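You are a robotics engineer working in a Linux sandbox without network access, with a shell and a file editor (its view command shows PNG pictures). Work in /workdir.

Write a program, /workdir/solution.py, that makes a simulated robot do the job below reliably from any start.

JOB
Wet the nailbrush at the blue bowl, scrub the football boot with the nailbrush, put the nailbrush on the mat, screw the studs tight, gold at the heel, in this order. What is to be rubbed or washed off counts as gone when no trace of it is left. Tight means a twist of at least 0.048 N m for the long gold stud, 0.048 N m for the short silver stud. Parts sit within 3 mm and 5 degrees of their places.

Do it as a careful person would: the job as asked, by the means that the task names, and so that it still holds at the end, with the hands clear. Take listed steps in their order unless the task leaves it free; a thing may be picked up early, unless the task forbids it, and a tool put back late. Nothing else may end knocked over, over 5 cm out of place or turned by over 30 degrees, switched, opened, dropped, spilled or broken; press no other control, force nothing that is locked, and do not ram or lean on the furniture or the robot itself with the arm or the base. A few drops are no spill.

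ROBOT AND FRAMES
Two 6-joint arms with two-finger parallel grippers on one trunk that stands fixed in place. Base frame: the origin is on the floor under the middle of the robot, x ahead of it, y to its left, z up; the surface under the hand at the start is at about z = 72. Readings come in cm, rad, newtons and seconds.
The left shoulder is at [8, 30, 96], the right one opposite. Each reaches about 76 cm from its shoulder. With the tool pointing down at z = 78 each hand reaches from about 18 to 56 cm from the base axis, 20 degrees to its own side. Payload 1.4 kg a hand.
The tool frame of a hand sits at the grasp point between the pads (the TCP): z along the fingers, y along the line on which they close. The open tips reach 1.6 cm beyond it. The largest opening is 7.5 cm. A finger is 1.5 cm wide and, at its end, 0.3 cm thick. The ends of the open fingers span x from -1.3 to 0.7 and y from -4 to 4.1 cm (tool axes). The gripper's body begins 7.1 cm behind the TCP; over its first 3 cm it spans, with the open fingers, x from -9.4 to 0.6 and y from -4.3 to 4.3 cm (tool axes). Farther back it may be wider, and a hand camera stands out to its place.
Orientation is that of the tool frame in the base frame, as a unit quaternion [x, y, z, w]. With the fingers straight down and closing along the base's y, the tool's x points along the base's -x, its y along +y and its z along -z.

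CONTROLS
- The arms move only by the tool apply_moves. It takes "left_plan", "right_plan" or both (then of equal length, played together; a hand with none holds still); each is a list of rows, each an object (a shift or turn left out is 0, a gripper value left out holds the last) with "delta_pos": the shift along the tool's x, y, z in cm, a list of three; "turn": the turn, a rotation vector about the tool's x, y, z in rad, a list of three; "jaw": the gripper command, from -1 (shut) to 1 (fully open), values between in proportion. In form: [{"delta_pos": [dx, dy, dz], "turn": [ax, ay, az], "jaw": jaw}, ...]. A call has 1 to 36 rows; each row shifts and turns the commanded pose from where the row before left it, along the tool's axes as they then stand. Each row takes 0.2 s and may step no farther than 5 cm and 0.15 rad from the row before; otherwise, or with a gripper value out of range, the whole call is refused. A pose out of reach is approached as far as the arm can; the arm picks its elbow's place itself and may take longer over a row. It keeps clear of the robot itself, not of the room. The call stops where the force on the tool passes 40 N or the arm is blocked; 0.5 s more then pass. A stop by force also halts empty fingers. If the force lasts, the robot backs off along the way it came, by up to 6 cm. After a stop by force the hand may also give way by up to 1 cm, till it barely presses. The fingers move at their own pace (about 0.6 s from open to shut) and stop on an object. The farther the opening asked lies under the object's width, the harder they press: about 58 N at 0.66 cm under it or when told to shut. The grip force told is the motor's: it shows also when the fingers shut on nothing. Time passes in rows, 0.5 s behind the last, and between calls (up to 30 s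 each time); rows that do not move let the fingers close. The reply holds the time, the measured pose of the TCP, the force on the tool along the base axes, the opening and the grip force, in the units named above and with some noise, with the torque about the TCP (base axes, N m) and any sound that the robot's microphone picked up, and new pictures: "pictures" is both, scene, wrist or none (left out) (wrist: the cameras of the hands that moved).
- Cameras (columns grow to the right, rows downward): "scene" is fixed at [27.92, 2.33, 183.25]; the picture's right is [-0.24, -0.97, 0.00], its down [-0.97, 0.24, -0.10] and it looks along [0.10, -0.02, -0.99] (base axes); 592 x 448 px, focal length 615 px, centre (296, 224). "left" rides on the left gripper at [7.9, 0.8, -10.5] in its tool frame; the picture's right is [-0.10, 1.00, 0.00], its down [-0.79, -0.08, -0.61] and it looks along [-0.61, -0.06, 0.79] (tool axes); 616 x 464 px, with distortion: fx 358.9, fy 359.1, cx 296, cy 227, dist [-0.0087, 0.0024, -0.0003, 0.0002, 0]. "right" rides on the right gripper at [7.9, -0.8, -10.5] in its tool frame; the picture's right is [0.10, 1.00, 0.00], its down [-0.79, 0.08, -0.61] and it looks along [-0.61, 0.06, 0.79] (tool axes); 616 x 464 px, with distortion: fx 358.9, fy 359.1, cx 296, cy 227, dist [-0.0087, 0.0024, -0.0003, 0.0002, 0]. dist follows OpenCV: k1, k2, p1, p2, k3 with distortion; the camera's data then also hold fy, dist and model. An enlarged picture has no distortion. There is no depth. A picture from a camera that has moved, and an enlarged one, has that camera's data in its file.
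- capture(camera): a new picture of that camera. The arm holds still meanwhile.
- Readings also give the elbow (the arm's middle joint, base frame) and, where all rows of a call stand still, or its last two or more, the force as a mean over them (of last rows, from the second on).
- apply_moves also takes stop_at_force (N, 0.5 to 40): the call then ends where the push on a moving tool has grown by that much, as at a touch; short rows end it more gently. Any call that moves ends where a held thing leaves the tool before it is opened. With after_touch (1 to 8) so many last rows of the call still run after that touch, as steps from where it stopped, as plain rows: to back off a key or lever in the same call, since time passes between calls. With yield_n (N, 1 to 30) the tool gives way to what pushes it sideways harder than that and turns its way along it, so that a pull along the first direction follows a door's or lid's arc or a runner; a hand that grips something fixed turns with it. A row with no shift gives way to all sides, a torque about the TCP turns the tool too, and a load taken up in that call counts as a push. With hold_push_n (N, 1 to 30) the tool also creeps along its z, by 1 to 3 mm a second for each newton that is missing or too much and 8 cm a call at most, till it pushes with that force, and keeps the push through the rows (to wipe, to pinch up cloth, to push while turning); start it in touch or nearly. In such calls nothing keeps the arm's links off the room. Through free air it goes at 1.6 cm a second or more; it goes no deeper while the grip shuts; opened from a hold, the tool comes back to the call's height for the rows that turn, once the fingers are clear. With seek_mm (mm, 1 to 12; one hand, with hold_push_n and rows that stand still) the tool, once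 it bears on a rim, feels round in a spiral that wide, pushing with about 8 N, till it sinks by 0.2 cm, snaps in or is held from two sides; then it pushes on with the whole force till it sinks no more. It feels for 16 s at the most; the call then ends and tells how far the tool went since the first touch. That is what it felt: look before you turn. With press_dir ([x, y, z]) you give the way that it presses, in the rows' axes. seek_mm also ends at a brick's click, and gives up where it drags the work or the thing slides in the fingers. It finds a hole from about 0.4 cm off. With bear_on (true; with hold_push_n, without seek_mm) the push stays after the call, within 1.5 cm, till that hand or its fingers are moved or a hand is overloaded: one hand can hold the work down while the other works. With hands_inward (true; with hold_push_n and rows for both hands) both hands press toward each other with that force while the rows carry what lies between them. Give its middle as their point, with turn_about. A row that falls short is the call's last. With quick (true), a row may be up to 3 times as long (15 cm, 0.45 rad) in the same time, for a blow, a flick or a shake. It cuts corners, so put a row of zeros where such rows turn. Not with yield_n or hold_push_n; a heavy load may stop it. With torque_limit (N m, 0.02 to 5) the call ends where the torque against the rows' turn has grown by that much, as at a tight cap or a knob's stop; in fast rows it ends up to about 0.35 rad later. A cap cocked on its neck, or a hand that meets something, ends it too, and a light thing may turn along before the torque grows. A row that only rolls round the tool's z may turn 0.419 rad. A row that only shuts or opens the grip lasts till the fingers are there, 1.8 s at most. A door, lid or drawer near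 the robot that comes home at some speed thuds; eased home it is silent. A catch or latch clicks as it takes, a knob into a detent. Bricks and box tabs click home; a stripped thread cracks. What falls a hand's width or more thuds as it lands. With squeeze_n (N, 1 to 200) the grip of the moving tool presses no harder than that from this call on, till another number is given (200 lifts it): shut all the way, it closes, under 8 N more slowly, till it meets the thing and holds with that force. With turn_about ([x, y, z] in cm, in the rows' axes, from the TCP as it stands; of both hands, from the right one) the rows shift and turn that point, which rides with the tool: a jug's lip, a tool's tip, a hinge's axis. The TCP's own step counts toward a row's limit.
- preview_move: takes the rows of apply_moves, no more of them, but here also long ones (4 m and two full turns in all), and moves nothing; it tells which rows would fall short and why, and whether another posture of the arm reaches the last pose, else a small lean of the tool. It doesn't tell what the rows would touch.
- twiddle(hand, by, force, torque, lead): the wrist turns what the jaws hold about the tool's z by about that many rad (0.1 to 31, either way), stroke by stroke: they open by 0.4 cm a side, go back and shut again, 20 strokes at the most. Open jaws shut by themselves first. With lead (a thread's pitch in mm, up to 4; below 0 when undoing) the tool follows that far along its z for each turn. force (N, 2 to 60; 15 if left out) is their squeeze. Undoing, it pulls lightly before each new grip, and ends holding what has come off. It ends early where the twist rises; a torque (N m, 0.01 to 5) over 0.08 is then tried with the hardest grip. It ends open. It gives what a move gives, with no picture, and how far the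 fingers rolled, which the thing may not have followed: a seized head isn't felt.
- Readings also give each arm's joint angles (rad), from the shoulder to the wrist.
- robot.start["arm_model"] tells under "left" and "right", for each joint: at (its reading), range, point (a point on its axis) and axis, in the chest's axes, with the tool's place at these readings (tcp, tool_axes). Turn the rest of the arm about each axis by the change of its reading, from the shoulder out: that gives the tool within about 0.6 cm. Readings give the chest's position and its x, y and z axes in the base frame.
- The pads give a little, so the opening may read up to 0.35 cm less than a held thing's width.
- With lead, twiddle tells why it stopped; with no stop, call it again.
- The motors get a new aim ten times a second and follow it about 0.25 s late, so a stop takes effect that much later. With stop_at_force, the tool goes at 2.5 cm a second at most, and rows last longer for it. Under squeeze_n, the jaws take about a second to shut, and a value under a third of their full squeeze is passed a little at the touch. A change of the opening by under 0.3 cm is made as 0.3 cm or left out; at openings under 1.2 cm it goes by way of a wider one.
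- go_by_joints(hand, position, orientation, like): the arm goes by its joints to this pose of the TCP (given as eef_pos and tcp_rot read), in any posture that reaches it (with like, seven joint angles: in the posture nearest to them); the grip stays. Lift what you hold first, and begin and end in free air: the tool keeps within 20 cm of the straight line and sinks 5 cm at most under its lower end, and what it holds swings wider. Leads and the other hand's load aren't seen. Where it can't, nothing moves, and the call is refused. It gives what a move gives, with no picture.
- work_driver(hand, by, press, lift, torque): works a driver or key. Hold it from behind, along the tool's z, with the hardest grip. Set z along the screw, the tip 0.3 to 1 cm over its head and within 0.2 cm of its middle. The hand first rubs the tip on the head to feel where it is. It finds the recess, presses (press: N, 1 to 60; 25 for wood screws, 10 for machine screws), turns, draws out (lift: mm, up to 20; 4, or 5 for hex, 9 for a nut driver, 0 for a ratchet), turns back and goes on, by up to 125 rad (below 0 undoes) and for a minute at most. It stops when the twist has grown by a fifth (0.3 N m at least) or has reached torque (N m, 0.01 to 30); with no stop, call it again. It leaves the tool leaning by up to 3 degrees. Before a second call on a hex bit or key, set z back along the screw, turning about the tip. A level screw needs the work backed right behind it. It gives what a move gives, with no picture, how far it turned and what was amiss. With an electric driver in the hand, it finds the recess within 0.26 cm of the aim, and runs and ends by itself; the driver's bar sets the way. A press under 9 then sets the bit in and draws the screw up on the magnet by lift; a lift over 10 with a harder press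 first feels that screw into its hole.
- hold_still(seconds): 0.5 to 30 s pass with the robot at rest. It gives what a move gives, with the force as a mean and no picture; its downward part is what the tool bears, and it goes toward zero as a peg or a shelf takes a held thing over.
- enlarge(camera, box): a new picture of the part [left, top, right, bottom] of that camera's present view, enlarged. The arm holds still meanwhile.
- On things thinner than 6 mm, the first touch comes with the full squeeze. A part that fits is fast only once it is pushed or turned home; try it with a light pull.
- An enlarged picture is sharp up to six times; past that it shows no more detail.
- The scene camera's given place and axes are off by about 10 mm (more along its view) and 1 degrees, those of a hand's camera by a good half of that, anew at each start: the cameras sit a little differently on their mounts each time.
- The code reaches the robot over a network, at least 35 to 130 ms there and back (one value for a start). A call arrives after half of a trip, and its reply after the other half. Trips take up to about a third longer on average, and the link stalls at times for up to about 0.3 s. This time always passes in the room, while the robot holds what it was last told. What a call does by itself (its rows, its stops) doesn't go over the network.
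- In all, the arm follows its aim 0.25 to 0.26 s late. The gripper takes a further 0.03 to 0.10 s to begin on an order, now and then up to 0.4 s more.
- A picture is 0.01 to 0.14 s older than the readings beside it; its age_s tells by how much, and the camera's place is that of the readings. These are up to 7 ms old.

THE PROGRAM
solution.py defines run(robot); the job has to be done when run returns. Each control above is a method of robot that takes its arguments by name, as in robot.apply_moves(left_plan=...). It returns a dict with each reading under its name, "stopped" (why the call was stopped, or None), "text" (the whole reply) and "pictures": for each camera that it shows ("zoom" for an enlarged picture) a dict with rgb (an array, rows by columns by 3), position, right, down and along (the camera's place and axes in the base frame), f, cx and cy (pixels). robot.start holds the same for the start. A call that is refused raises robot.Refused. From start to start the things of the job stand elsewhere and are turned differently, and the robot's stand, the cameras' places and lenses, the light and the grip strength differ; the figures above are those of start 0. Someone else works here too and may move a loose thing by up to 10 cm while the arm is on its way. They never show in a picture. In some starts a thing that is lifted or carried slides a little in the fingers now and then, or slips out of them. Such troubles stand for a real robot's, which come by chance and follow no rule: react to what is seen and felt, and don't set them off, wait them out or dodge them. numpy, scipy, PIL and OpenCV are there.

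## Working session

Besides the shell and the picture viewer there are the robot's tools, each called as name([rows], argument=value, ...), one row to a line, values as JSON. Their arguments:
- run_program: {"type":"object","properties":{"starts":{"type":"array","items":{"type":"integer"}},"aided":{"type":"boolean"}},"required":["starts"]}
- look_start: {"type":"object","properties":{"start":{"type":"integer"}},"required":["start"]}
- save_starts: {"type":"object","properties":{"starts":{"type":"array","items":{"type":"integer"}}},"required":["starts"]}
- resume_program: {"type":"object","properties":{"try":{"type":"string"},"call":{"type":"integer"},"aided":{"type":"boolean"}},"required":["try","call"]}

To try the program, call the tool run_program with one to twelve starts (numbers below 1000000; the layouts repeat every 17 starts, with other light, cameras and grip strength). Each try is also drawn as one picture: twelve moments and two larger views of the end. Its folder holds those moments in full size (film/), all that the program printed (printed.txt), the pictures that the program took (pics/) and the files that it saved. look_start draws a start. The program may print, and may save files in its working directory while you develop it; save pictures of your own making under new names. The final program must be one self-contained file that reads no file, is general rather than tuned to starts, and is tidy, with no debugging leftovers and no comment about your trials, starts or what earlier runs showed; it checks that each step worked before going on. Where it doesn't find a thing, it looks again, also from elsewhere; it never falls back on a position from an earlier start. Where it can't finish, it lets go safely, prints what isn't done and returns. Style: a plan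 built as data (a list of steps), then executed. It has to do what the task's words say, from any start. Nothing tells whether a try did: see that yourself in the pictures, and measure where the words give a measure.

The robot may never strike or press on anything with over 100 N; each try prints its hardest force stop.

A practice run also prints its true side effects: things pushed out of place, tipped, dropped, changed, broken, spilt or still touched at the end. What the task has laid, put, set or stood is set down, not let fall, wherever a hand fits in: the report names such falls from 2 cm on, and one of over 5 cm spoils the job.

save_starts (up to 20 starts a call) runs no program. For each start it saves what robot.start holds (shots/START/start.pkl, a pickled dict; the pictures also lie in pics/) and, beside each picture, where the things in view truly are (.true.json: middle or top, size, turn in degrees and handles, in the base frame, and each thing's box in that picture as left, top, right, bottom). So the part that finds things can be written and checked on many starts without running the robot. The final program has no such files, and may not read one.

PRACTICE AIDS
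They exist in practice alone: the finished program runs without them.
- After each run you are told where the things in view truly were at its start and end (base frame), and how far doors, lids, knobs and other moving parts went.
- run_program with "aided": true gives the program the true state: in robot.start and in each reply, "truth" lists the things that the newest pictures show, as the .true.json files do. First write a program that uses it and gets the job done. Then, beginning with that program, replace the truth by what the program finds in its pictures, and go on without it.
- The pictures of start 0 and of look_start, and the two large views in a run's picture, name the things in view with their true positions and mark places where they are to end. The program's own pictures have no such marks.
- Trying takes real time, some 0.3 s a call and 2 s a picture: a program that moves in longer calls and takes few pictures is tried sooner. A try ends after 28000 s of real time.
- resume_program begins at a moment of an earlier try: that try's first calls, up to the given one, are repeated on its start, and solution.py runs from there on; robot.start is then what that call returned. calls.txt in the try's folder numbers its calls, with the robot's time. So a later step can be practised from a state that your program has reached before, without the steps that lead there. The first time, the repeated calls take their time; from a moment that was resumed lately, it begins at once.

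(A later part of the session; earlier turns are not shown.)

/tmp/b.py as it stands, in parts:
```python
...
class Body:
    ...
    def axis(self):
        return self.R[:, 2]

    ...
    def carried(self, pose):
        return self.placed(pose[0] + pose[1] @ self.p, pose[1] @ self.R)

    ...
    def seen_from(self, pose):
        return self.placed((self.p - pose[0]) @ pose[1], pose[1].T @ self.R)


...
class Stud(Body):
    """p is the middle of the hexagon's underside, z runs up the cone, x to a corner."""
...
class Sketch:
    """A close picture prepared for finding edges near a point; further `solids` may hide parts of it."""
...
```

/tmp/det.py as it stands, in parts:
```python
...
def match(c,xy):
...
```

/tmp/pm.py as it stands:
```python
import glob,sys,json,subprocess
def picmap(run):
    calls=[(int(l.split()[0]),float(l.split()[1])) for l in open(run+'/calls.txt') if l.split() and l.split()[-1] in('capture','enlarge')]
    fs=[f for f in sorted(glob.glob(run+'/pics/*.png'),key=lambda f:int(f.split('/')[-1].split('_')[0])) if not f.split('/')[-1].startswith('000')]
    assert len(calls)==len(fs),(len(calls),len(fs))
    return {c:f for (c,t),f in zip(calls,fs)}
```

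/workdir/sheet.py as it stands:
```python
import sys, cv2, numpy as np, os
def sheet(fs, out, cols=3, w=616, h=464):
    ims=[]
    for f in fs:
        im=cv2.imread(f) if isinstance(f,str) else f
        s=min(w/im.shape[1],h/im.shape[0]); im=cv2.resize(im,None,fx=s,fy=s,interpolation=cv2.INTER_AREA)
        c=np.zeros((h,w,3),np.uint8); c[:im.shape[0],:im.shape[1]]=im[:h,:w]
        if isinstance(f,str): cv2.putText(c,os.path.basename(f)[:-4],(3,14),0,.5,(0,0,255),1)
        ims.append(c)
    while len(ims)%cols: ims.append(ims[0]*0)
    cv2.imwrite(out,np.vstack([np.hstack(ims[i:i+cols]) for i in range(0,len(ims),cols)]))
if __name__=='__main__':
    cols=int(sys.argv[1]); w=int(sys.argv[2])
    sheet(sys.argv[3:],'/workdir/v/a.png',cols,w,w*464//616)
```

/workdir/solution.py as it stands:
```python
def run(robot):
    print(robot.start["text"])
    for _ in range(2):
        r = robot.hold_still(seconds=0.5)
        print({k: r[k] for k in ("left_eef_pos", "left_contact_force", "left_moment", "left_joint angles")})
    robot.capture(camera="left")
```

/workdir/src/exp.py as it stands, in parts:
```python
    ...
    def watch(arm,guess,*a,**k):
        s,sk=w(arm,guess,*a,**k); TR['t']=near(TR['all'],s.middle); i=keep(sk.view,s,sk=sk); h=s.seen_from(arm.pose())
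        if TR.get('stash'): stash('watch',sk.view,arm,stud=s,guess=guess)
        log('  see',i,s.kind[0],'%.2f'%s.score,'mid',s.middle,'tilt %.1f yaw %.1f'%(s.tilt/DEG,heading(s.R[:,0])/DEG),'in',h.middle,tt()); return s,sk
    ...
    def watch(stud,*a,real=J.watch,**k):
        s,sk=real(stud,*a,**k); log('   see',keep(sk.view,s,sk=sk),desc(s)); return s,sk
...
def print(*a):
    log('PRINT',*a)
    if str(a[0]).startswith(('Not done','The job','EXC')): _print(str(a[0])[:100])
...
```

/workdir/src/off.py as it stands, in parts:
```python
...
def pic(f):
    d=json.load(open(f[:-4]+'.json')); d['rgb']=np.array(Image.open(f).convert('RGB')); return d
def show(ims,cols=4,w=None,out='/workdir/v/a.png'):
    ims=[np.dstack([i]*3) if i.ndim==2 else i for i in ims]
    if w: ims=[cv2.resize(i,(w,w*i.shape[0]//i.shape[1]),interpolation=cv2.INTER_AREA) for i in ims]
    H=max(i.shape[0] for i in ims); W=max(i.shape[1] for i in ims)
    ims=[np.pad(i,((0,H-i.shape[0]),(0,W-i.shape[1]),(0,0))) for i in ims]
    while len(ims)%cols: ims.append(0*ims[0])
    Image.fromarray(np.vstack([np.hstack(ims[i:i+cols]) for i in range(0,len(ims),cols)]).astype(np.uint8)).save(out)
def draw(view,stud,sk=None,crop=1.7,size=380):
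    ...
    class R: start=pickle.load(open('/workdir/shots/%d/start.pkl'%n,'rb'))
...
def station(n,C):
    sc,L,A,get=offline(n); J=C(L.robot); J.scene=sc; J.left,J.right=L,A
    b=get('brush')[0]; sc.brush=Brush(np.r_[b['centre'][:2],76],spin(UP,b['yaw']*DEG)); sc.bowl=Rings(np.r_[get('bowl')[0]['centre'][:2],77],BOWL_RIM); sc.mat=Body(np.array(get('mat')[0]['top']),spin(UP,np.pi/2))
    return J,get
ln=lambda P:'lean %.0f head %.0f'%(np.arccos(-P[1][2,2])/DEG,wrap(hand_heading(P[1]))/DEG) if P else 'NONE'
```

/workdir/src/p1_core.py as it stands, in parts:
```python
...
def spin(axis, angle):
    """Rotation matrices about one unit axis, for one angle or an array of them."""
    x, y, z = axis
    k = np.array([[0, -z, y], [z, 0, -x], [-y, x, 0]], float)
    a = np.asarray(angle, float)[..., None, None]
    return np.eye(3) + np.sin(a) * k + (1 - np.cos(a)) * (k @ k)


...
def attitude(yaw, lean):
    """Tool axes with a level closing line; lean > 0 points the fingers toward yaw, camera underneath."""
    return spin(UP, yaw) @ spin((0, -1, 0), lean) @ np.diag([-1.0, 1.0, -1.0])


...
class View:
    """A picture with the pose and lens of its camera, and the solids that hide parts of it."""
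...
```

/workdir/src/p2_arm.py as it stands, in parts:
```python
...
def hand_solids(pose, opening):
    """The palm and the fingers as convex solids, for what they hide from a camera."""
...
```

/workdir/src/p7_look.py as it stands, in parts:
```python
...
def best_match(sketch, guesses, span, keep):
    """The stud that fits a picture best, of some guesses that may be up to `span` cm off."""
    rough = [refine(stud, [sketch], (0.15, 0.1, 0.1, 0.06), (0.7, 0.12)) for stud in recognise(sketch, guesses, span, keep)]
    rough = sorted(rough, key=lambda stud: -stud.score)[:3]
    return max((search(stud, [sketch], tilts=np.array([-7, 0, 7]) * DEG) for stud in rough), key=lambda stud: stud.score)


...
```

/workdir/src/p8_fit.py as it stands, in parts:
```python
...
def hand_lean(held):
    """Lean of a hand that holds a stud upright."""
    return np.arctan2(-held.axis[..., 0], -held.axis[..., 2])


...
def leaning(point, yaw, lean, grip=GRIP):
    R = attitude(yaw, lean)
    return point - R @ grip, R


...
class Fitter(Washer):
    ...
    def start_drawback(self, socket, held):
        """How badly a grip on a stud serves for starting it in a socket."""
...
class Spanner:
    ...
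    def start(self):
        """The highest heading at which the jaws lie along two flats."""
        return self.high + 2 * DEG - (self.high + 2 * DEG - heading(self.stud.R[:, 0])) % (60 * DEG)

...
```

resume_program(try="033_start155", call=209, aided=true)

```text
start 155: the program ran to its end; ended at 392 s after 3 calls; force stops 1, the hardest at 40 N; side effects: boot stud5 is still touched; picture: runs/035_start155/film.png
truly, at the start (base frame, cm): nailbrush middle [42.3, -8.2, 74.1], turned 34.0 degrees; blue bowl middle [71.9, -10.8, 74.5], turned 80.0 degrees; football boot middle [60.0, 24.0, 82.0], turned -90.0 degrees; mat top [46.5, -10.0, 72.3], turned -90.0 degrees; long gold stud middle [42.9, 33.0, 74.1], turned 57.0 degrees; long gold stud middle [51.4, 22.9, 74.1], turned -152.0 degrees; short silver stud middle [49.2, 42.2, 73.9], turned 137.0 degrees; short silver stud middle [44.8, 25.6, 73.9], turned -148.0 degrees; short silver stud middle [40.8, 18.9, 73.0], turned 118.0 degrees; short silver stud middle [49.6, 7.4, 73.9], turned 40.0 degrees; small green work board middle [55.0, 24.0, 72.9], turned -90.0 degrees; iron shoe last middle [60.0, 24.0, 79.0], turned -90.0 degrees
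truly, at the end (base frame, cm): nailbrush middle [46.0, -9.6, 74.1], turned -1.0 degrees; blue bowl middle [71.9, -10.8, 74.5], turned 80.0 degrees; football boot middle [60.0, 23.9, 82.0], turned -90.0 degrees; long gold stud middle [42.9, 33.0, 74.1], turned 57.0 degrees; long gold stud middle [51.4, 22.9, 74.1], turned -152.0 degrees; short silver stud middle [49.2, 42.2, 73.9], turned 137.0 degrees; short silver stud middle [44.8, 25.6, 73.9], turned -148.0 degrees; short silver stud middle [40.8, 18.9, 73.0], turned 118.0 degrees; short silver stud middle [62.6, 15.7, 87.7], turned 104.0 degrees; iron shoe last middle [60.0, 23.9, 79.0], turned -90.0 degrees; small green work board middle [55.0, 23.9, 72.9], turned -90.0 degrees; leaflet middle [90.9, 13.5, 85.3], turned -90.0 degrees
clock: 390.0
left_eef_pos: [61.96, 14.89, 88.82]
left_tcp_rot: [-0.342, 0.83, 0.157, 0.411]
left_contact_force: [-0.2, 0.7, 0.2]
left_moment: [0.02, -0.03, 0.0]
left_opening: 1.6
left_grip_force: 33.1
left_joint angles: [0.431, 1.035, 0.0, 0.791, 0.866, 2.393, 1.014]
left_elbow: [28.39, 19.68, 109.48]
right_eef_pos: [17.11, -58.27, 100.04]
right_tcp_rot: [0.592, 0.806, 0.012, 0.021]
right_contact_force: [0.0, -0.7, 0.8]
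right_moment: [-0.01, 0.02, 0.03]
right_opening: 7.5
right_grip_force: 0.0
right_joint angles: [-1.225, 0.276, 0.0, 1.428, 1.417, 1.529, 0.04]
right_elbow: [9.09, -38.6, 121.41]
left joints allow a turn about the tool's z of: [0.524, -1.047]
chest position: [0.01, 0.01, 96.0]
chest axes: [[1.0, 0.0, 0.0], [0.0, 1.0, 0.0], [0.0, 0.0, 1.0]]
stops so far: 1, the hardest at 40 N
stopped in row 2 (left hand): the force on the tool passed its limit at 40 N (the readings are from after the stop); the commanded pose is now the measured one
{'left_eef_pos': [61.96, 14.89, 88.81], 'left_contact_force': [-0.5, 0.4, -0.2], 'left_moment': [0.0, 0.0, 0.01], 'left_joint angles': [0.431, 1.035, 0.0, 0.791, 0.866, 2.393, 1.014]}
{'left_eef_pos': [61.96, 14.89, 88.81], 'left_contact_force': [0.7, 0.0, -0.3], 'left_moment': [0.0, 0.01, -0.01], 'left_joint angles': [0.431, 1.035, 0.0, 0.791, 0.866, 2.393, 1.014]}
```

```bash
cd /workdir; cp bak/solution_033.py solution.py; sed -n 1,60p src/p4_stud.py; python3 - <<'EOF'
import glob,re,numpy as np
rows=[]
for f in sorted(glob.glob('/workdir/runs/032_start*/log.txt')):
    L=open(f).read().split('\n'); k=0
    for a,b in zip(L,L[1:]):
        if 'start_thread' in a: k=0
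        m=re.match(r'\s+see \d+ (\w) \S+ mid \[([^\]]*)\].*stud \[([^\]]*)\]',a); n=re.match(r'\s+seat \d+ (\S+) \[([^\]]*)\] \[([^\]]*)\]',b)
        if m and n:
            mid=np.array(m[2].split(),float); seat=np.array(n[2].split(),float); t=np.array(m[3].split(','),float)
            if mid[2]-seat[2]<2.2: rows.append((m[1]=='g',k,mid[2]-seat[2],t[2])); k+=1
r=np.array(rows,float)
for g,base in ((0,86.9),(1,87.1)):
    for first in (1,0):
        s=r[(r[:,0]==g)&((r[:,1]==0)==first)]
        print('gold' if g else 'silver','first' if first else 'later',len(s),'true above seated',dict(zip(*[x.tolist() for x in np.unique((s[:,3]-base).round(1),return_counts=True)])))
        print('   model mid-seat for touching',np.sort(s[s[:,3]-base<0.65,2]).round(2))
EOF
```

```text
# ---------------------------------------------------------------- a stud and its outline

FLATS = 1.7                               # across the flats
CORNER = FLATS / np.sqrt(3)
HEX = np.array([0, 0.05, 0.8, 0.9])        # heights of the underside, the flats' two ends and the cone's foot
HEX_RADII = np.array([0.94, CORNER, CORNER, 0.88])
PIN, PIN_RADIUS = 0.5, 0.245
CONES = {"gold": np.array([0.8, 0.36, 1.9, 0.21]),      # foot radius, tip radius, height, rounding
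         "silver": np.array([0.8, 0.4, 1.5, 0.19])}
WASHER = (0.29, 0.754)                     # radii of a socket's hole and rim
HEX_NORMALS = level((np.arange(6) + 0.5) * np.pi / 3)


class Body:
    """A rigid thing of known shape; `score` tells how well its edges were last seen."""

    CENTRE = np.zeros(3)

    def __init__(self, p, R):
        self.p, self.R, self.score = np.array(p, float), R, 0.0

    @property
    def axis(self):
        return self.R[:, 2]

    @property
    def middle(self):
        return self.p + self.R @ self.CENTRE

    @property
    def tilt(self):
        return np.arccos(np.clip(self.axis[2], -1, 1))

    def placed(self, p, R):
        twin = copy.copy(self)
        twin.p, twin.R = p, R
        return twin

    def carried(self, pose):
        return self.placed(pose[0] + pose[1] @ self.p, pose[1] @ self.R)

    def holder(self, body):
        """Pose of a tool that holds this body (given in the tool's frame) where another one is."""
        R = body.R @ self.R.T
        return body.p - R @ self.p, R

    def seen_from(self, pose):
        return self.placed((self.p - pose[0]) @ pose[1], pose[1].T @ self.R)


class Rings(Body):
    """Circles round one axis."""

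    def __init__(self, p, radii):
        super().__init__(p, np.eye(3))
        self.radii = radii

    def edges(self, eye):
silver first 48 true above seated {0.5: 9, 0.6: 9, 0.7: 11, 0.8: 10, 0.9: 3, 1.0: 4, 1.2: 2}
   model mid-seat for touching [0.83 0.83 0.84 0.85 0.87 0.87 0.88 0.89 0.89 0.9  0.91 0.95 0.95 0.97
 0.98 0.99 1.   1.02]
silver later 72 true above seated {0.5: 10, 0.6: 6, 0.7: 19, 0.8: 20, 0.9: 10, 1.0: 3, 1.1: 3, 1.8: 1}
   model mid-seat for touching [0.82 0.83 0.84 0.84 0.84 0.85 0.87 0.88 0.88 0.89 0.94 0.95 0.97 0.97
 1.   1.01]
gold first 25 true above seated {0.5: 3, 0.6: 3, 0.7: 7, 0.8: 7, 0.9: 3, 1.0: 2}
   model mid-seat for touching [0.8  0.83 0.88 0.95 0.96 0.99]
gold later 48 true above seated {0.5: 6, 0.6: 2, 0.7: 4, 0.8: 14, 0.9: 18, 1.0: 4}
   model mid-seat for touching [0.81 0.81 0.82 0.83 0.84 0.85 0.97 0.98]
```

```bash
cd /workdir; awk '$2>325 && $2<620' runs/033_start162/calls.txt | awk '{printf "%s:%.0f:%s ", $1,$2,substr($4,1,1)}' | fold -w 200; echo; python3 - <<'EOF'
exec(open('/tmp/pm.py').read())
a=picmap('/workdir/runs/033_start162')
cs=[c for c in a if 185<c<330 and 'zoom' in a[c]]
print([(c,a[c].split('/')[-1][:3]) for c in cs])
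subprocess.run(['python3','sheet.py','8','240']+[a[c] for c in cs[:40]])
EOF
```

```text
189:329:a 190:330:g 191:330:a 192:330:e 193:331:e 194:331:e 195:339:a 196:339:e 197:341:a 198:343:a 199:343:a 200:345:a 201:347:a 202:348:a 203:351:a 204:352:g 205:352:a 206:352:e 207:354:a 208:356:a 
209:357:a 210:358:a 211:358:a 212:358:e 213:360:a 214:361:a 215:362:a 216:362:e 217:365:a 218:366:a 219:368:a 220:368:e 221:372:a 222:372:g 223:373:a 224:373:e 225:374:e 226:374:e 227:374:e 228:381:a 
229:381:e 230:383:a 231:385:a 232:386:a 233:388:a 234:389:a 235:391:a 236:394:a 237:394:g 238:395:a 239:395:e 240:397:a 241:398:a 242:399:a 243:400:a 244:401:a 245:402:a 246:402:e 247:405:a 248:406:a 
249:408:a 250:408:e 251:412:a 252:412:g 253:413:a 254:413:e 255:414:e 256:414:e 257:414:e 258:423:a 259:423:e 260:426:a 261:427:a 262:428:a 263:430:a 264:432:a 265:433:a 266:435:a 267:435:g 268:436:a 
269:436:e 270:438:a 271:439:a 272:440:a 273:441:a 274:442:a 275:443:a 276:444:a 277:444:e 278:447:a 279:448:a 280:450:a 281:450:e 282:455:a 283:455:g 284:456:a 285:456:e 286:457:e 287:457:e 288:458:a 
289:459:a 290:460:a 291:460:e 292:466:a 293:468:a 294:469:a 295:469:e 296:470:a 297:471:a 298:473:a 299:476:a 300:477:g 301:477:e 302:478:a 303:480:a 304:481:a 305:481:e 306:482:a 307:485:a 308:488:a 
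309:489:a 310:491:a 311:494:a 312:497:a 313:498:a 314:500:a 315:502:a 316:506:a 317:507:a 318:509:a 319:512:a 320:515:a 321:516:a 322:519:a 323:519:e 324:520:a 325:523:a 326:526:a 327:527:a 328:530:a 
329:532:a 330:535:a 331:536:a 332:538:a 333:541:a 334:544:a 335:545:a 336:548:a 337:550:a 338:554:a 339:555:a 340:557:a 341:557:e 342:558:a 343:561:a 344:565:a 345:566:a 346:568:a 347:570:a 348:574:a 
349:575:a 350:578:a 351:580:a 352:584:a 353:585:a 354:587:a 355:589:a 356:593:a 357:594:a 358:597:a 359:597:e 360:598:a 361:600:a 362:604:a 363:605:a 364:607:a 365:610:a 366:614:a 367:615:a 368:617:a 
369:620:a 
[(188, '220'), (192, '224'), (193, '225'), (194, '226'), (196, '228'), (206, '239'), (212, '245'), (216, '250'), (220, '254'), (224, '258'), (225, '259'), (226, '260'), (227, '261'), (229, '264'), (239, '274'), (246, '282'), (250, '286'), (254, '290'), (255, '291'), (256, '292'), (257, '293'), (259, '296'), (269, '306'), (277, '314'), (281, '319'), (285, '323'), (286, '324'), (287, '325'), (291, '329'), (295, '333'), (301, '340'), (305, '344'), (323, '363')]
```

View /workdir/v/a.png

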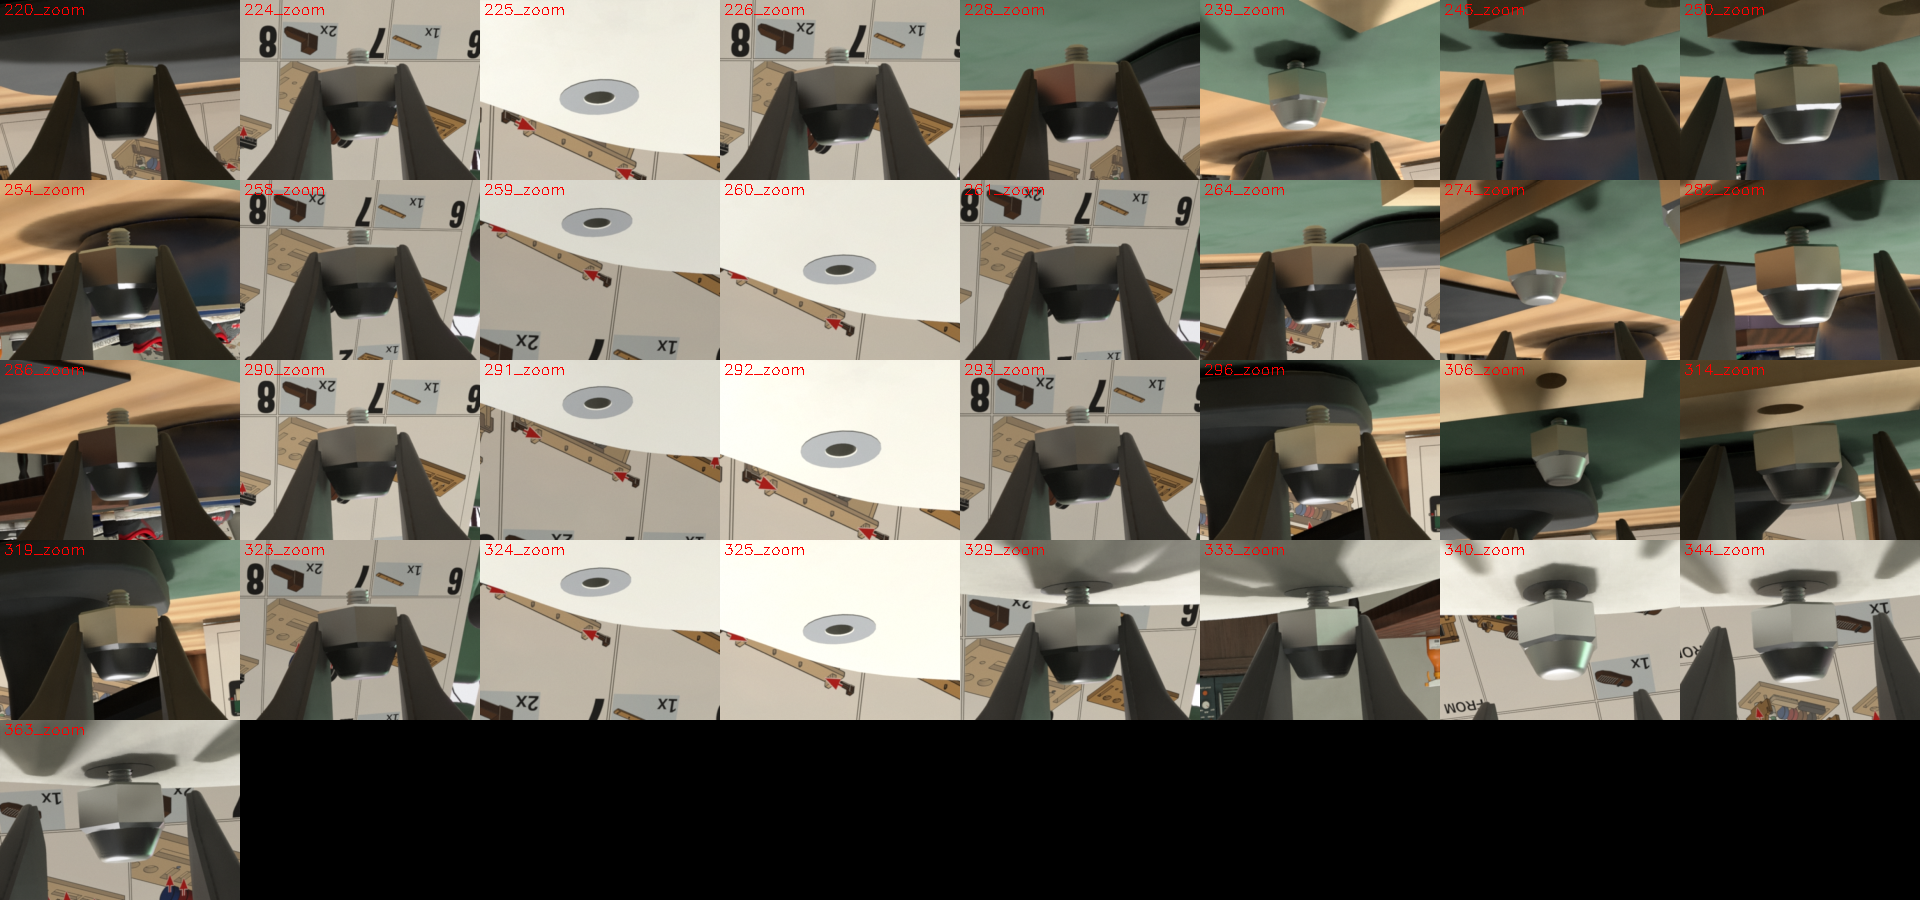

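```bash
cd /workdir; sed -n 60,263p src/p4_stud.py
```

```text
    def edges(self, eye):
        around = level(np.arange(48) * np.pi / 24) @ self.R.T
        along = np.cross(self.axis, around)
        length = np.linalg.norm(np.cross(along, unit(eye - self.p)), axis=1) * np.pi / 24
        return (np.vstack([self.p + around * r for r in self.radii]), np.vstack([along] * len(self.radii)),
                np.concatenate([length * r for r in self.radii]))


class Stud(Body):
    """p is the middle of the hexagon's underside, z runs up the cone, x to a corner."""

    CENTRE = np.array([0, 0, 0.425])

    def __init__(self, kind, p, R):
        super().__init__(p, R)
        self.kind, self.sureness = kind, 0.0        # the score of the pictures that gave its distance

    @property
    def tip(self):
        return self.p - PIN * self.axis

    def solid(self):
        normals = np.vstack([HEX_NORMALS, UP, -UP]) @ self.R.T
        return normals, normals @ self.p + np.r_[[FLATS / 2] * 6, CONES[self.kind][2], 0] + 0.05

    def spheres(self):
        return np.c_[self.p + np.outer([-0.25, 0.4, CONES[self.kind][2] - 0.55], self.axis), [0.25, 1.0, 0.6]]

    def hull(self):
        _, tip, height, rounding = CONES[self.kind]
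        ring = level(np.arange(12) * np.pi / 6)
        return self.p + np.vstack([ring[::2] * CORNER, ring[::2] * CORNER + HEX[2] * UP, ring * PIN_RADIUS - PIN * UP,
                                   ring * (tip + rounding) + (height - 0.06) * UP]) @ self.R.T

    def edges(self, eye, count=6):
        """Points, directions and lengths of the edges that show from a viewpoint."""
        foot, tip, height, rounding = CONES[self.kind]
        eye = (eye - self.p) @ self.R
        t = ((np.arange(count) + 0.5) / count)[:, None]
        parts = []

        def segment(a, b, worth=1.0):
            parts.append((a + (0.08 + 0.84 * t) * (b - a), np.tile(unit(b - a), (count, 1)),
                          np.full(count, worth * np.linalg.norm(b - a) / count)))

        def arc(points, around, radius, keep, worth=1.0):
            parts.append((points[keep], np.cross(UP, around)[keep],
                          np.full(keep.sum(), worth * 2 * np.pi * radius / len(around))))

        corners = level(np.arange(7) * np.pi / 3)
        rings = [corners * radius + z * UP for radius, z in zip(HEX_RADII, HEX)]
        facing = [np.full(6, eye[2] < 0)]
        for low, high in zip(rings, rings[1:]):
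            facing.append((np.cross(low[1:] - low[:-1], (high - low)[:-1]) * (eye - low[:-1])).sum(1) > 0)
        facing.append(np.full(6, eye[2] > HEX[3]))
        for i in range(6):
            if facing[2][i] or facing[2][i - 1]:
                segment(rings[1][i], rings[2][i])
            for k, ring in enumerate(rings):
                if facing[k][i] or facing[k + 1][i]:
                    segment(ring[i], ring[i + 1], 0.5 if facing[k][i] and facing[k + 1][i] and k != 2 else 1.0)

        slope = np.arctan2(foot - tip - rounding, height - rounding - HEX[3])
        bend = tip * np.array([1, 0, 0]) + (height - rounding) * UP
        around = level((np.arange(5 * count) + 0.5) * 2 * np.pi / (5 * count))
        ray = unit(eye - HEX[3] * UP)
        away, side = np.hypot(*ray[:2]) + 1e-9, heading(ray)
        cosine = -np.tan(slope) * ray[2] / away
        for sign in (-1, 1):
            if abs(cosine) < 1:
                out = level(side + sign * np.arccos(cosine))
                segment(out * foot + HEX[3] * UP,
                        out * (tip + rounding * np.cos(slope)) + (bend[2] + rounding * np.sin(slope)) * UP)
            out = level(side + sign * np.pi / 2) * PIN_RADIUS
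            segment(out, out - (PIN - 0.06) * UP)
        rise = np.arctan(-(around @ ray) / (ray[2] + 1e-9))[:, None]
        arc(around * (tip + rounding * np.cos(rise)) + UP * (bend[2] + rounding * np.sin(rise)),
            around, tip + rounding, rise[:, 0] > slope)
        arc(around * foot + HEX[3] * UP, around, foot, (around @ ray) * np.cos(slope) + ray[2] * np.sin(slope) > 0.1, 0.5)
        arc(around * (PIN_RADIUS - 0.03) - (PIN - 0.02) * UP, around, PIN_RADIUS, (around @ ray) * ray[2] > 0.05)

        points, along, length = (np.concatenate(x) for x in zip(*parts))
        sides = around[::max(1, count // 3)] * np.cos(slope) + UP * np.sin(slope)
        body = (np.vstack([HEX_NORMALS, UP, -UP]), np.r_[[FLATS / 2] * 6, HEX[2], -HEX[1]] - 0.02)
        cone = (np.vstack([sides, UP, -UP]),
                np.r_[[foot * np.cos(slope) + HEX[3] * np.sin(slope)] * len(sides), height - 0.06, -HEX[2]] - 0.05)
        keep = ~hidden(points, eye, body) & ~hidden(points, eye, cone)
        length = length * np.linalg.norm(np.cross(along, ray), axis=1)
        return self.p + points[keep] @ self.R.T, along[keep] @ self.R.T, length[keep]


class Sketch:
    """A close picture prepared for finding edges near a point; further `solids` may hide parts of it."""

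    def __init__(self, view, point, solids=()):
        self.view, self.solids = view, solids
        self.scale = view.scale(point)
        self.tone = np.log(view.rgb.astype(np.float32) + 14)
        self.blurred = {}

    def image(self, blur):
        if blur not in self.blurred:
            self.blurred[blur] = cv2.GaussianBlur(self.tone, (0, 0), max(0.7, blur * self.scale))
        return self.blurred[blur]

    def visible(self, points):
        return self.view.shows(points, self.solids)

    def offsets(self, points, along, reach):
        """Across each edge: its direction, how far the nearest clear edge lies, and how clear that is."""
        across = unit(np.cross(points - self.view.p, along))
        s = np.linspace(-1.2, 1.2, 25) * reach
        strip = points[:, None, None] + s[:, None, None] * across[:, None, None] \
            + np.array([-0.05, 0, 0.05])[:, None] * along[:, None, None]
        at = self.view.pixels(strip).reshape(len(points), -1, 2).astype(np.float32)
        tone = cv2.remap(self.image(reach / 10), at[..., 0], at[..., 1], cv2.INTER_LINEAR, borderMode=cv2.BORDER_REPLICATE)
        tone = tone.reshape(len(points), 25, 3, 3)
        jump = np.linalg.norm((tone[:, 4:] - tone[:, :-4]).mean(2), axis=2)
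        peak = (jump[:, 1:-1] >= jump[:, :-2]) & (jump[:, 1:-1] >= jump[:, 2:])
        clear = jump[:, 1:-1] / (jump[:, 1:-1] + 0.2) * peak
        i = (clear * np.exp(-0.8 * (s[3:-3] / reach) ** 2)).argmax(1)
        rows = np.arange(len(points))
        a, b, c = (jump[rows, i + k] for k in range(3))
        fine = np.clip(0.5 * (a - c) / np.minimum(a - 2 * b + c, -1e-6), -0.5, 0.5)
        return across, s[3:-3][i] + fine * (s[1] - s[0]), clear[rows, i]


def refine(guess, sketches, reaches=(0.25, 0.25, 0.15, 0.15, 0.08, 0.08, 0.05, 0.05), loose=(0.3, 0.3), fixed=(0, 0, 0)):
    """Move a body's model onto the edges in the pictures, but not along the direction `fixed`.

    `loose` is the doubt (cm, rad) of the guess, in its own axes."""
    body = guess.placed(guess.p, guess.R)
    prior = block_diag(*[guess.R / np.square(doubt) @ guess.R.T for doubt in loose])
    prior[:3, :3] += 1e6 * np.outer(fixed, fixed)
    for reach in reaches:
        H = prior
        g = prior @ np.r_[guess.middle - body.middle, to_vector(guess.R @ body.R.T)]
        support = total = 0.0
        for sketch in sketches:
            points, along, length = body.edges(sketch.view.p)
            keep = sketch.visible(points)
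            if keep.sum() > 5:
                across, offset, clear = sketch.offsets(points[keep], along[keep], reach)
                fit = length[keep] * clear / (1 + (offset / (0.35 * reach)) ** 2)
                J = np.hstack([across, np.cross(points[keep] - body.middle, across)])
                weight = fit * 60 / reach ** 2
                H, g = H + (J.T * weight) @ J, g + (J.T * weight) @ offset
                support, total = support + fit.sum(), total + length[keep].sum()
        step = np.linalg.solve(H, g)
        middle, body.R = body.middle + step[:3], from_vector(step[3:]) @ body.R
        body.p = middle - body.R @ body.CENTRE
    body.score = support / (total + 2.0)
    return body


def search(guess, sketches, shifts=(0,), tilts=(0,), loose=(0.5, 0.2), reach=0.12, fixed=(0, 0, 0)):
    """The best of many fits, begun at shifts (cm) across the view and at tilts (rad) toward the camera."""
    across = sketches[0].view.R
    starts = []
    for right, down, tilt in itertools.product(shifts[::2], shifts, tilts):
        R = spin(across[:, 0], tilt) @ guess.R
        starts.append(guess.placed(guess.middle + across @ [right, down, 0] - R @ guess.CENTRE, R))
    rough = sorted((refine(s, sketches, (reach, reach, 0.06), loose, fixed) for s in starts), key=lambda s: -s.score)
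    return max((refine(s, sketches, (0.06, 0.05, 0.05, 0.04, 0.04), loose, fixed) for s in rough[:3]), key=lambda s: s.score)


def resting_poses(kind):
    """The ways in which a stud can lie on level ground, at every heading."""
    on_cone = 109 if kind == "gold" else 120
    for tilt, roll, span in ((0, 0, 60), (180, 0, 60), (35, 0, 360), (42, 30, 360), (90, 30, 360),
                             (on_cone, 30, 360), (on_cone + 7, 0, 360)):
        for yaw in np.arange(0, span, 15):
            stud = Stud(kind, np.zeros(3), spin(UP, yaw * DEG) @ spin((0, 1, 0), tilt * DEG) @ spin(UP, roll * DEG))
            stud.p = -stud.middle * [1, 1, 0] - stud.hull()[:, 2].min() * UP
            yield stud


def recognise(sketch, guesses, span=0.9, keep=8):
    """The guesses that fit a picture best, each slid across the view by up to `span` cm."""
    view, grid = sketch.view, 16.0
    shrink = grid / sketch.scale
    tone = cv2.resize(sketch.image(0.025), None, fx=shrink * 2, fy=shrink * 2, interpolation=cv2.INTER_AREA)
    gx, gy = cv2.Sobel(tone, -1, 1, 0) / 4, cv2.Sobel(tone, -1, 0, 1) / 4
    maps, reach = [], int(span * grid)
    for angle in np.arange(12) * np.pi / 12:
        across = np.linalg.norm(gy * np.cos(angle) - gx * np.sin(angle), axis=2)
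        along = np.linalg.norm(gx * np.cos(angle) + gy * np.sin(angle), axis=2)
        clear = np.clip(across - 1.5 * along, 0, None)
        clear = cv2.dilate(cv2.blur(clear / (clear + 0.15), (3, 3)), np.ones((3, 3)))
        maps.append(np.pad(cv2.resize(clear, None, fx=0.5, fy=0.5, interpolation=cv2.INTER_AREA), reach))
    windows = np.lib.stride_tricks.sliding_window_view(np.array(maps), (2 * reach + 1,) * 2, (1, 2))
    found = []
    for stud in guesses:
        points, along, length = stud.edges(view.p, 4)
        at = view.pixels(points)
        bins = np.round(heading(view.pixels(points + 0.05 * along) - at) * 12 / np.pi).astype(int) % 12
        u, v = np.clip(np.round((at + 0.5) * shrink - 0.5).astype(int), 0, np.array(windows.shape[2:0:-1]) - 1).T
        length = length * sketch.visible(points)
        score = np.tensordot(length, windows[bins, v, u], 1) / (length.sum() + 4)
        row, column = np.unravel_index(score.argmax(), score.shape)
        moved = stud.placed(stud.p + view.R[:, :2] @ [column - reach, row - reach] / grid, stud.R)
        moved.score = score.max()
        found.append(moved)
    return sorted(found, key=lambda s: -s.score)[:keep]
```

```bash
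cd /workdir; cat > /tmp/t7.py <<'EOF'
exec(open('/workdir/src/off.py').read())
J,get=station(9,Worker); arm=J.left; sc=J.scene; sc.searched=True
I=(np.zeros(3),np.eye(3)); ims=[]
for group in ((220,224,226,228),(254,258,261,264),(286,290,293,296),(319,323,329)):
    held=None
    for n in group:
        d=pic('/workdir/runs/033_start162/pics/%d_zoom.png'%n)
        v0=View(d); R=v0.R@arm.mount[1].T; p=v0.p-R@arm.mount[0]
        v=View(d,None,hand_solids((p,R),1.6))
        if held is None:
            Ra=attitude(0,43*DEG); s=Stud('silver',np.zeros(3),spin(UP,30*DEG)); 
            guess=[Stud('silver',np.zeros(3),spin(UP,a*DEG)).seen_from(leaning(np.array([0,0,.4]),0,43*DEG)).carried((p,R)) for a in (0,30)]
            sk=Sketch(v,guess[0].middle); seen=best_match(sk,guess,1.0,6); seen.sureness=seen.score
        else:
            J.close_up=lambda place,w,skip=None: Sketch(v,place)
            seen,sk=J.watch(held.carried((p,R)),.8)
        held=seen.seen_from((p,R))
        print(n,'%.2f'%seen.score,held.middle,'lean %.1f'%(hand_lean(held)/DEG),'ay %.2f'%held.axis[1],'drawback %.2f'%J.start_drawback(4,held),'hand',ln((p,R)))
        ims.append(draw(v,seen,size=300))
show(ims,4)
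EOF
python3 /tmp/t7.py
```

```text
220 0.36 [ 0.6  -0.36  0.94] lean 49.3 ay -0.00 drawback 5.13 hand lean 47 head -13
224 0.30 [ 0.62 -0.36  0.99] lean 52.8 ay -0.01 drawback 5.19 hand lean 46 head 20
226 0.31 [ 0.6  -0.37  1.02] lean 52.4 ay -0.01 drawback 1.70 hand lean 46 head 20
228 0.32 [ 0.58 -0.37  1.05] lean 52.4 ay -0.01 drawback 1.69 hand lean 45 head 22
254 0.36 [ 0.62 -0.36  0.87] lean 47.5 ay -0.01 drawback 5.10 hand lean 51 head -48
258 0.30 [ 0.66 -0.36  0.95] lean 53.4 ay -0.02 drawback 5.20 hand lean 47 head 23
261 0.32 [ 0.63 -0.36  0.99] lean 53.2 ay -0.02 drawback 5.19 hand lean 47 head 23
264 0.34 [ 0.62 -0.36  1.01] lean 53.5 ay -0.02 drawback 5.20 hand lean 49 head 17
286 0.44 [ 1.21 -0.28  0.35] lean 49.8 ay 0.00 drawback 5.14 hand lean 50 head -44
290 0.31 [ 1.28 -0.26  0.4 ] lean 56.2 ay 0.01 drawback 5.25 hand lean 47 head 20
293 0.31 [ 1.28 -0.26  0.41] lean 56.0 ay 0.01 drawback 5.24 hand lean 47 head 20
296 0.46 [ 1.26 -0.28  0.3 ] lean 50.3 ay -0.00 drawback 5.15 hand lean 52 head -8
319 0.41 [ 1.24 -0.29  0.42] lean 51.4 ay 0.00 drawback 5.16 hand lean 50 head -8
323 0.32 [ 1.24 -0.28  0.44] lean 52.4 ay 0.01 drawback 5.18 hand lean 48 head 23
329 0.39 [ 1.24 -0.28  0.44] lean 53.6 ay 0.00 drawback 5.20 hand lean 50 head 22
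```

```bash
cd /workdir; python3 - <<'EOF'
import glob,re,numpy as np
N=[]
for f in sorted(glob.glob('/workdir/runs/032_start*/log.txt')):
    L=open(f).read().split('\n')
    for i,a in enumerate(L):
        m=re.match(r'\s+shut \[([^\]]*)\]',a)
        if m:
            d=np.array(m[1].split(),float); N.append(np.linalg.norm(d))
            if N[-1]>0.6: print(f[-16:-8],i,a[:130])
print(len(N),np.percentile(N,[50,90,99]))
EOF
for s in 154 159 160; do echo $s; awk '{printf "%s", substr($4,1,1)}' runs/033_start$s/calls.txt | python3 -c "
import sys,re
s=sys.stdin.read()
print([(m.start()+1,m[0]) for m in re.finditer('geaaaea{3,5}ga?ge',s)])"; done
```

```text
start136 205     shut [-0.64 -0.37 -0.05] t933 at [46.78 -0.27 86.99] yaw 24.8 open 1.61 grip 22.4 F [ 3.79 -4.56  0.12] M [0.08, 0.06, -0.02] 
start138 384     shut [-0.17 -0.38  0.44] t1684 at [56.7  21.09 87.45] yaw 50.4 open 1.61 grip 21.4 F [ 4.76 -1.99  0.32] M [-0.04, 0.06, -0.05
start138 389     shut [-0.19 -0.25  0.58] t1710 at [56.74 21.12 87.59] yaw 50.8 open 1.61 grip 21.8 F [ 5.69 -2.85  0.83] M [-0.01, 0.04, -0.03
start138 393     shut [-0.26 -0.46  0.48] t1734 at [56.66 20.92 87.49] yaw 50.7 open 1.61 grip 21.3 F [ 4.79 -1.36  0.1 ] M [0.0, 0.08, -0.05] 
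start138 398     shut [-0.27 -0.41  0.37] t1760 at [56.63 20.9  87.39] yaw 50.7 open 1.61 grip 21.0 F [ 3.36 -1.25  0.11] M [-0.03, 0.01, -0.03
start138 400     shut [-0.32 -0.51  0.33] t1772 at [56.58 20.8  87.34] yaw 50.7 open 1.61 grip 21.0 F [ 3.35 -0.99  0.04] M [0.05, 0.03, -0.05]
start138 532     shut [ 0.04 -0.26  0.74] t2385 at [57.72 33.75 87.8 ] yaw 64.8 open 1.63 grip 21.7 F [ 7.01 -1.13  1.04] M [-0.08, 0.1, -0.04]
start138 534     shut [-0.1  -0.5   0.36] t2397 at [57.58 33.51 87.41] yaw 64.7 open 1.63 grip 21.3 F [ 0.86  0.72 -0.06] M [-0.03, 0.0, -0.01]
start138 539     shut [ 0.02 -0.2   0.62] t2423 at [57.72 33.8  87.68] yaw 64.4 open 1.63 grip 21.5 F [ 5.35 -0.6   0.34] M [-0.06, 0.09, -0.01
start138 541     shut [ 0.04 -0.29  0.58] t2435 at [57.74 33.71 87.64] yaw 64.9 open 1.63 grip 21.5 F [ 4.68 -0.74  0.34] M [-0.08, 0.05, -0.05
start141 112     shut [-0.56 -0.45 -0.06] t498 at [51.16  5.08 87.05] yaw 31.7 open 1.62 grip 20.7 F [-3.67  3.72  0.34] M [-0.03, 0.04, -0.06]
start141 114     shut [-0.55 -0.49  0.06] t512 at [51.17  5.04 87.16] yaw 31.9 open 1.58 grip 21.7 F [-3.36  3.84  0.06] M [-0.11, -0.03, 0.0] 
start141 121     shut [-0.58 -0.43  0.  ] t552 at [51.16  5.   87.1 ] yaw 32.7 open 1.58 grip 20.8 F [-4.49  5.33  0.64] M [-0.09, -0.04, -0.05
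start141 128     shut [-0.58 -0.38 -0.06] t591 at [51.15  5.04 87.04] yaw 32.6 open 1.82 grip 23.3 F [-4.57  5.36 -0.08] M [-0.07, 0.02, -0.02]
start141 133     shut [-0.69 -0.44 -0.07] t617 at [51.07  4.89 87.03] yaw 32.5 open 1.58 grip 24.8 F [-2.17  2.98  0.31] M [-0.05, 0.02, -0.05]
start141 280     shut [-0.44 -0.47 -0.03] t1259 at [52.21 10.8  86.99] yaw 38.4 open 1.58 grip 24.0 F [-4.34  4.41  0.16] M [-0.07, 0.01, -0.05
start141 287     shut [-0.48 -0.36 -0.07] t1301 at [52.22 10.8  86.96] yaw 38.7 open 1.58 grip 21.9 F [-5.45  4.61  0.07] M [-0.05, -0.02, -0.0
start141 289     shut [-0.47 -0.39 -0.06] t1316 at [52.23 10.76 86.97] yaw 38.3 open 1.62 grip 21.5 F [-5.61  5.63  0.1 ] M [-0.07, 0.0, -0.08]
start142 265     shut [-0.49 -0.46  0.08] t1227 at [56.8  11.4  87.28] yaw 41.2 open 1.59 grip 21.4 F [ 1.62 -0.87  0.04] M [-0.03, -0.05, -0.0
start142 275     shut [-0.52 -0.55  0.18] t1282 at [56.77 11.24 87.38] yaw 41.1 open 1.59 grip 21.6 F [ 4.39 -2.52  0.18] M [-0.04, -0.02, -0.0
start142 280     shut [-0.9  -0.68  0.17] t1309 at [56.41 11.05 87.37] yaw 40.3 open 0.00 grip 7.4 F [ 3.85 -4.96  1.62] M [0.12, 0.02, 0.05]  
start143 126     shut [-0.55 -0.34 -0.02] t590 at [51.02 10.67 87.14] yaw 38.0 open 1.60 grip 21.2 F [-4.85  4.48  0.02] M [-0.04, -0.04, -0.02
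start143 141     shut [-0.51 -0.45  0.14] t670 at [51.02 10.53 87.3 ] yaw 37.8 open 1.60 grip 24.8 F [ 2.47 -1.36  0.06] M [0.05, 0.11, 0.02]  
start143 233     shut [-0.11  0.01  0.61] t1069 at [46.07 11.02 87.84] yaw 34.7 open 1.60 grip 21.7 F [-2.4   3.32  0.04] M [-0.09, -0.04, 0.0]
start143 521     shut [-0.18 -0.24  0.54] t2282 at [50.77 29.26 87.6 ] yaw 59.8 open 1.60 grip 22.2 F [-3.15  1.1   0.62] M [-0.07, 0.02, -0.05
start143 523     shut [-0.18 -0.15  0.61] t2294 at [50.78 29.35 87.67] yaw 59.8 open 1.60 grip 22.7 F [-5.07  1.44  0.09] M [-0.04, 0.01, -0.02
start150 383     shut [0.36 0.35 0.35] t1744 at [53.34 11.87 87.45] yaw 37.9 open 1.62 grip 23.7 F [ 3.91 -2.21  0.23] M [0.06, 0.11, 0.02]  
1537 [0.16062378 0.31426088 0.65101998]
154
[(472, 'geaaaeaaaagage')]
159
[(1244, 'geaaaeaaaagage')]
160
[(1203, 'geaaaeaaaagage')]
```

```bash
cd /workdir; python3 - <<'EOF'
import glob,re,numpy as np
fin=[];oth=[]
for f in sorted(glob.glob('/workdir/runs/03[0-2]_start*/log.txt')):
    L=open(f).read().split('\n')
    for i,(a,b,c) in enumerate(zip(L,L[1:],L[2:])):
        m=re.match(r'\s+shut .* yaw (\S+) open (\S+) .*M \[([^\]]*)\]',a); n=re.match(r'\s+turned .* yaw (\S+) open (\S+) grip (\S+) .*M \[([^\]]*)\]',b)
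        if m and n:
            row=(float(m[2]),float(n[2]),float(m[1])-float(n[1]),float(n[4].split(',')[2])-float(m[3].split(',')[2]),float(n[3]))
            (fin if c.startswith('DONE') else oth).append(row)
fin=np.array(fin);oth=np.array(oth)
np.set_printoptions(linewidth=200,suppress=True,precision=2)
print(len(fin));print('shut',np.sort(fin[:,0]));print('turned',np.sort(fin[:,1]));print('dM',np.sort(fin[:,3]))
o=oth[oth[:,2]<35]; print(len(o)); print(o)
o=oth[oth[:,2]>35]; print(len(o),np.percentile(o[:,1],[1,50,90,95,99]),np.percentile(o[:,3],[1,50,90,99]))
EOF
```

```text
82
shut [1.58 1.58 1.58 1.58 1.58 1.58 1.58 1.58 1.58 1.59 1.59 1.59 1.59 1.59 1.59 1.59 1.6  1.6  1.6  1.6  1.6  1.6  1.6  1.6  1.6  1.6  1.6  1.6  1.6  1.6  1.6  1.6  1.6  1.6  1.6  1.6  1.6  1.6  1.6
 1.6  1.6  1.6  1.6  1.6  1.6  1.6  1.6  1.6  1.6  1.6  1.6  1.6  1.6  1.6  1.6  1.6  1.6  1.6  1.61 1.61 1.61 1.61 1.61 1.61 1.61 1.61 1.61 1.61 1.61 1.61 1.61 1.61 1.61 1.61 1.61 1.61 1.62 1.62
 1.62 1.62 1.62 1.65]
turned [1.8  1.81 1.81 1.81 1.81 1.81 1.81 1.81 1.82 1.82 1.82 1.82 1.82 1.82 1.82 1.82 1.82 1.82 1.82 1.82 1.82 1.82 1.82 1.82 1.82 1.82 1.82 1.82 1.82 1.82 1.82 1.82 1.82 1.82 1.82 1.82 1.82 1.82 1.82
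 1.82 1.82 1.82 1.82 1.82 1.82 1.82 1.82 1.82 1.82 1.82 1.82 1.82 1.82 1.82 1.82 1.82 1.82 1.82 1.82 1.82 1.82 1.82 1.82 1.82 1.82 1.82 1.82 1.82 1.82 1.82 1.82 1.82 1.82 1.82 1.82 1.83 1.83 1.83
 1.83 1.83 1.83 1.84]
dM [0.06 0.19 0.22 0.23 0.24 0.24 0.25 0.25 0.26 0.27 0.27 0.27 0.28 0.28 0.28 0.28 0.29 0.29 0.29 0.29 0.3  0.3  0.3  0.3  0.3  0.31 0.31 0.31 0.31 0.31 0.31 0.32 0.32 0.32 0.32 0.32 0.33 0.33 0.33
 0.33 0.33 0.34 0.34 0.34 0.34 0.35 0.35 0.35 0.36 0.36 0.36 0.37 0.37 0.37 0.37 0.37 0.38 0.38 0.38 0.38 0.38 0.39 0.4  0.4  0.4  0.41 0.41 0.41 0.41 0.42 0.42 0.42 0.43 0.43 0.44 0.44 0.44 0.44
 0.44 0.44 0.51 0.51]
32
[[ 1.6   1.6  26.2   0.05 22.7 ]
 [ 1.6   1.6  26.1   0.   20.4 ]
 [ 1.6   1.6  27.    0.16 20.4 ]
 [ 1.6   1.6  26.4   0.06 22.8 ]
 [ 1.59  1.59 26.5   0.05 22.2 ]
 [ 1.73  1.73 25.4   0.65 28.8 ]
 [ 1.6   1.6  29.8   0.05 23.1 ]
 [ 1.6   1.6  26.8   0.04 23.2 ]
 [ 1.6   1.6  26.5   0.03 22.  ]
 [ 1.6   1.6  26.6   0.04 20.2 ]
 [ 1.6   1.6  26.3   0.07 21.9 ]
 [ 1.6   1.6  26.4   0.02 22.6 ]
 [ 1.61  1.61 29.7   0.07 21.2 ]
 [ 1.61  1.61 29.8   0.1  21.4 ]
 [ 1.58  1.58 26.6   0.07 21.7 ]
 [ 1.59  1.59 26.6   0.1  22.7 ]
 [ 1.6   1.6  26.2   0.17 22.  ]
 [ 1.6   1.6  26.9   0.09 21.8 ]
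 [ 1.6   1.6  26.5   0.08 22.4 ]
 [ 1.6   1.6  30.3   0.04 21.2 ]
 [ 1.6   1.6  26.6   0.05 21.6 ]
 [ 1.6   1.6  26.5   0.05 21.9 ]
 [ 1.6   1.6  26.7   0.07 21.5 ]
 [ 1.6   1.6  26.6   0.03 21.  ]
 [ 1.6   1.6  26.    0.19 21.6 ]
 [ 1.6   1.6  26.8   0.07 21.5 ]
 [ 1.6   1.6  26.8   0.07 21.6 ]
 [ 1.61  1.61 33.1   0.12 20.8 ]
 [ 1.62  1.6  29.5   0.06 20.5 ]
 [ 1.62  1.6  26.7   0.12 22.  ]
 [ 1.6   1.6  26.5   0.11 22.9 ]
 [ 1.6   1.6  26.9  -0.02 20.3 ]]
1625 [1.58 1.6  1.62 1.62 1.79] [-0.03  0.1   0.15  0.19]
```

```bash
cd /workdir; for s in 155; do awk '$2>2250 {printf "%s", substr($4,1,1)}' runs/033_start$s/calls.txt | sed 's/ge/\n&/g'; echo; done; echo; for s in 153 154 155 156 157 158 159 160 161 162 163 164; do awk '{printf "%s", substr($4,1,1)}' runs/033_start$s/calls.txt | python3 -c "
import sys,re
s=sys.stdin.read()
print($s,'approaches',len(re.findall('age(?=aaa)',s)))"; done; grep -c "torque grew" runs/032_start*/log.txt
```

```text
aaaeagaeeaaaeaaaeaaaeaaaa
geaaaeaaaaaaaaaaaaaaaaaeaaaaaaaaaaaaaga
geaaaeaaaaaeaaaaaaaaaaaaaaaaaeaaaaaga
geaaaeaaaaaeaaaaaaaaaga
geaaaeaaaaaeaaaaaaaaaaaaaaaaaeaaaaaaaaaga
geaaaeaaaaaeaaaaaaaaaga
geaaaeaaaaaeaaaaaga
geaaaeaaaaaaacaacaca

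153 approaches 23
154 approaches 16
155 approaches 19
156 approaches 13
157 approaches 12
158 approaches 18
159 approaches 18
160 approaches 15
161 approaches 14
162 approaches 13
163 approaches 14
164 approaches 16
runs/032_start136/log.txt:5
runs/032_start138/log.txt:6
runs/032_start139/log.txt:6
runs/032_start141/log.txt:6
runs/032_start142/log.txt:5
runs/032_start143/log.txt:4
runs/032_start146/log.txt:8
runs/032_start147/log.txt:7
runs/032_start149/log.txt:6
runs/032_start150/log.txt:9
runs/032_start151/log.txt:6
runs/032_start152/log.txt:6
```

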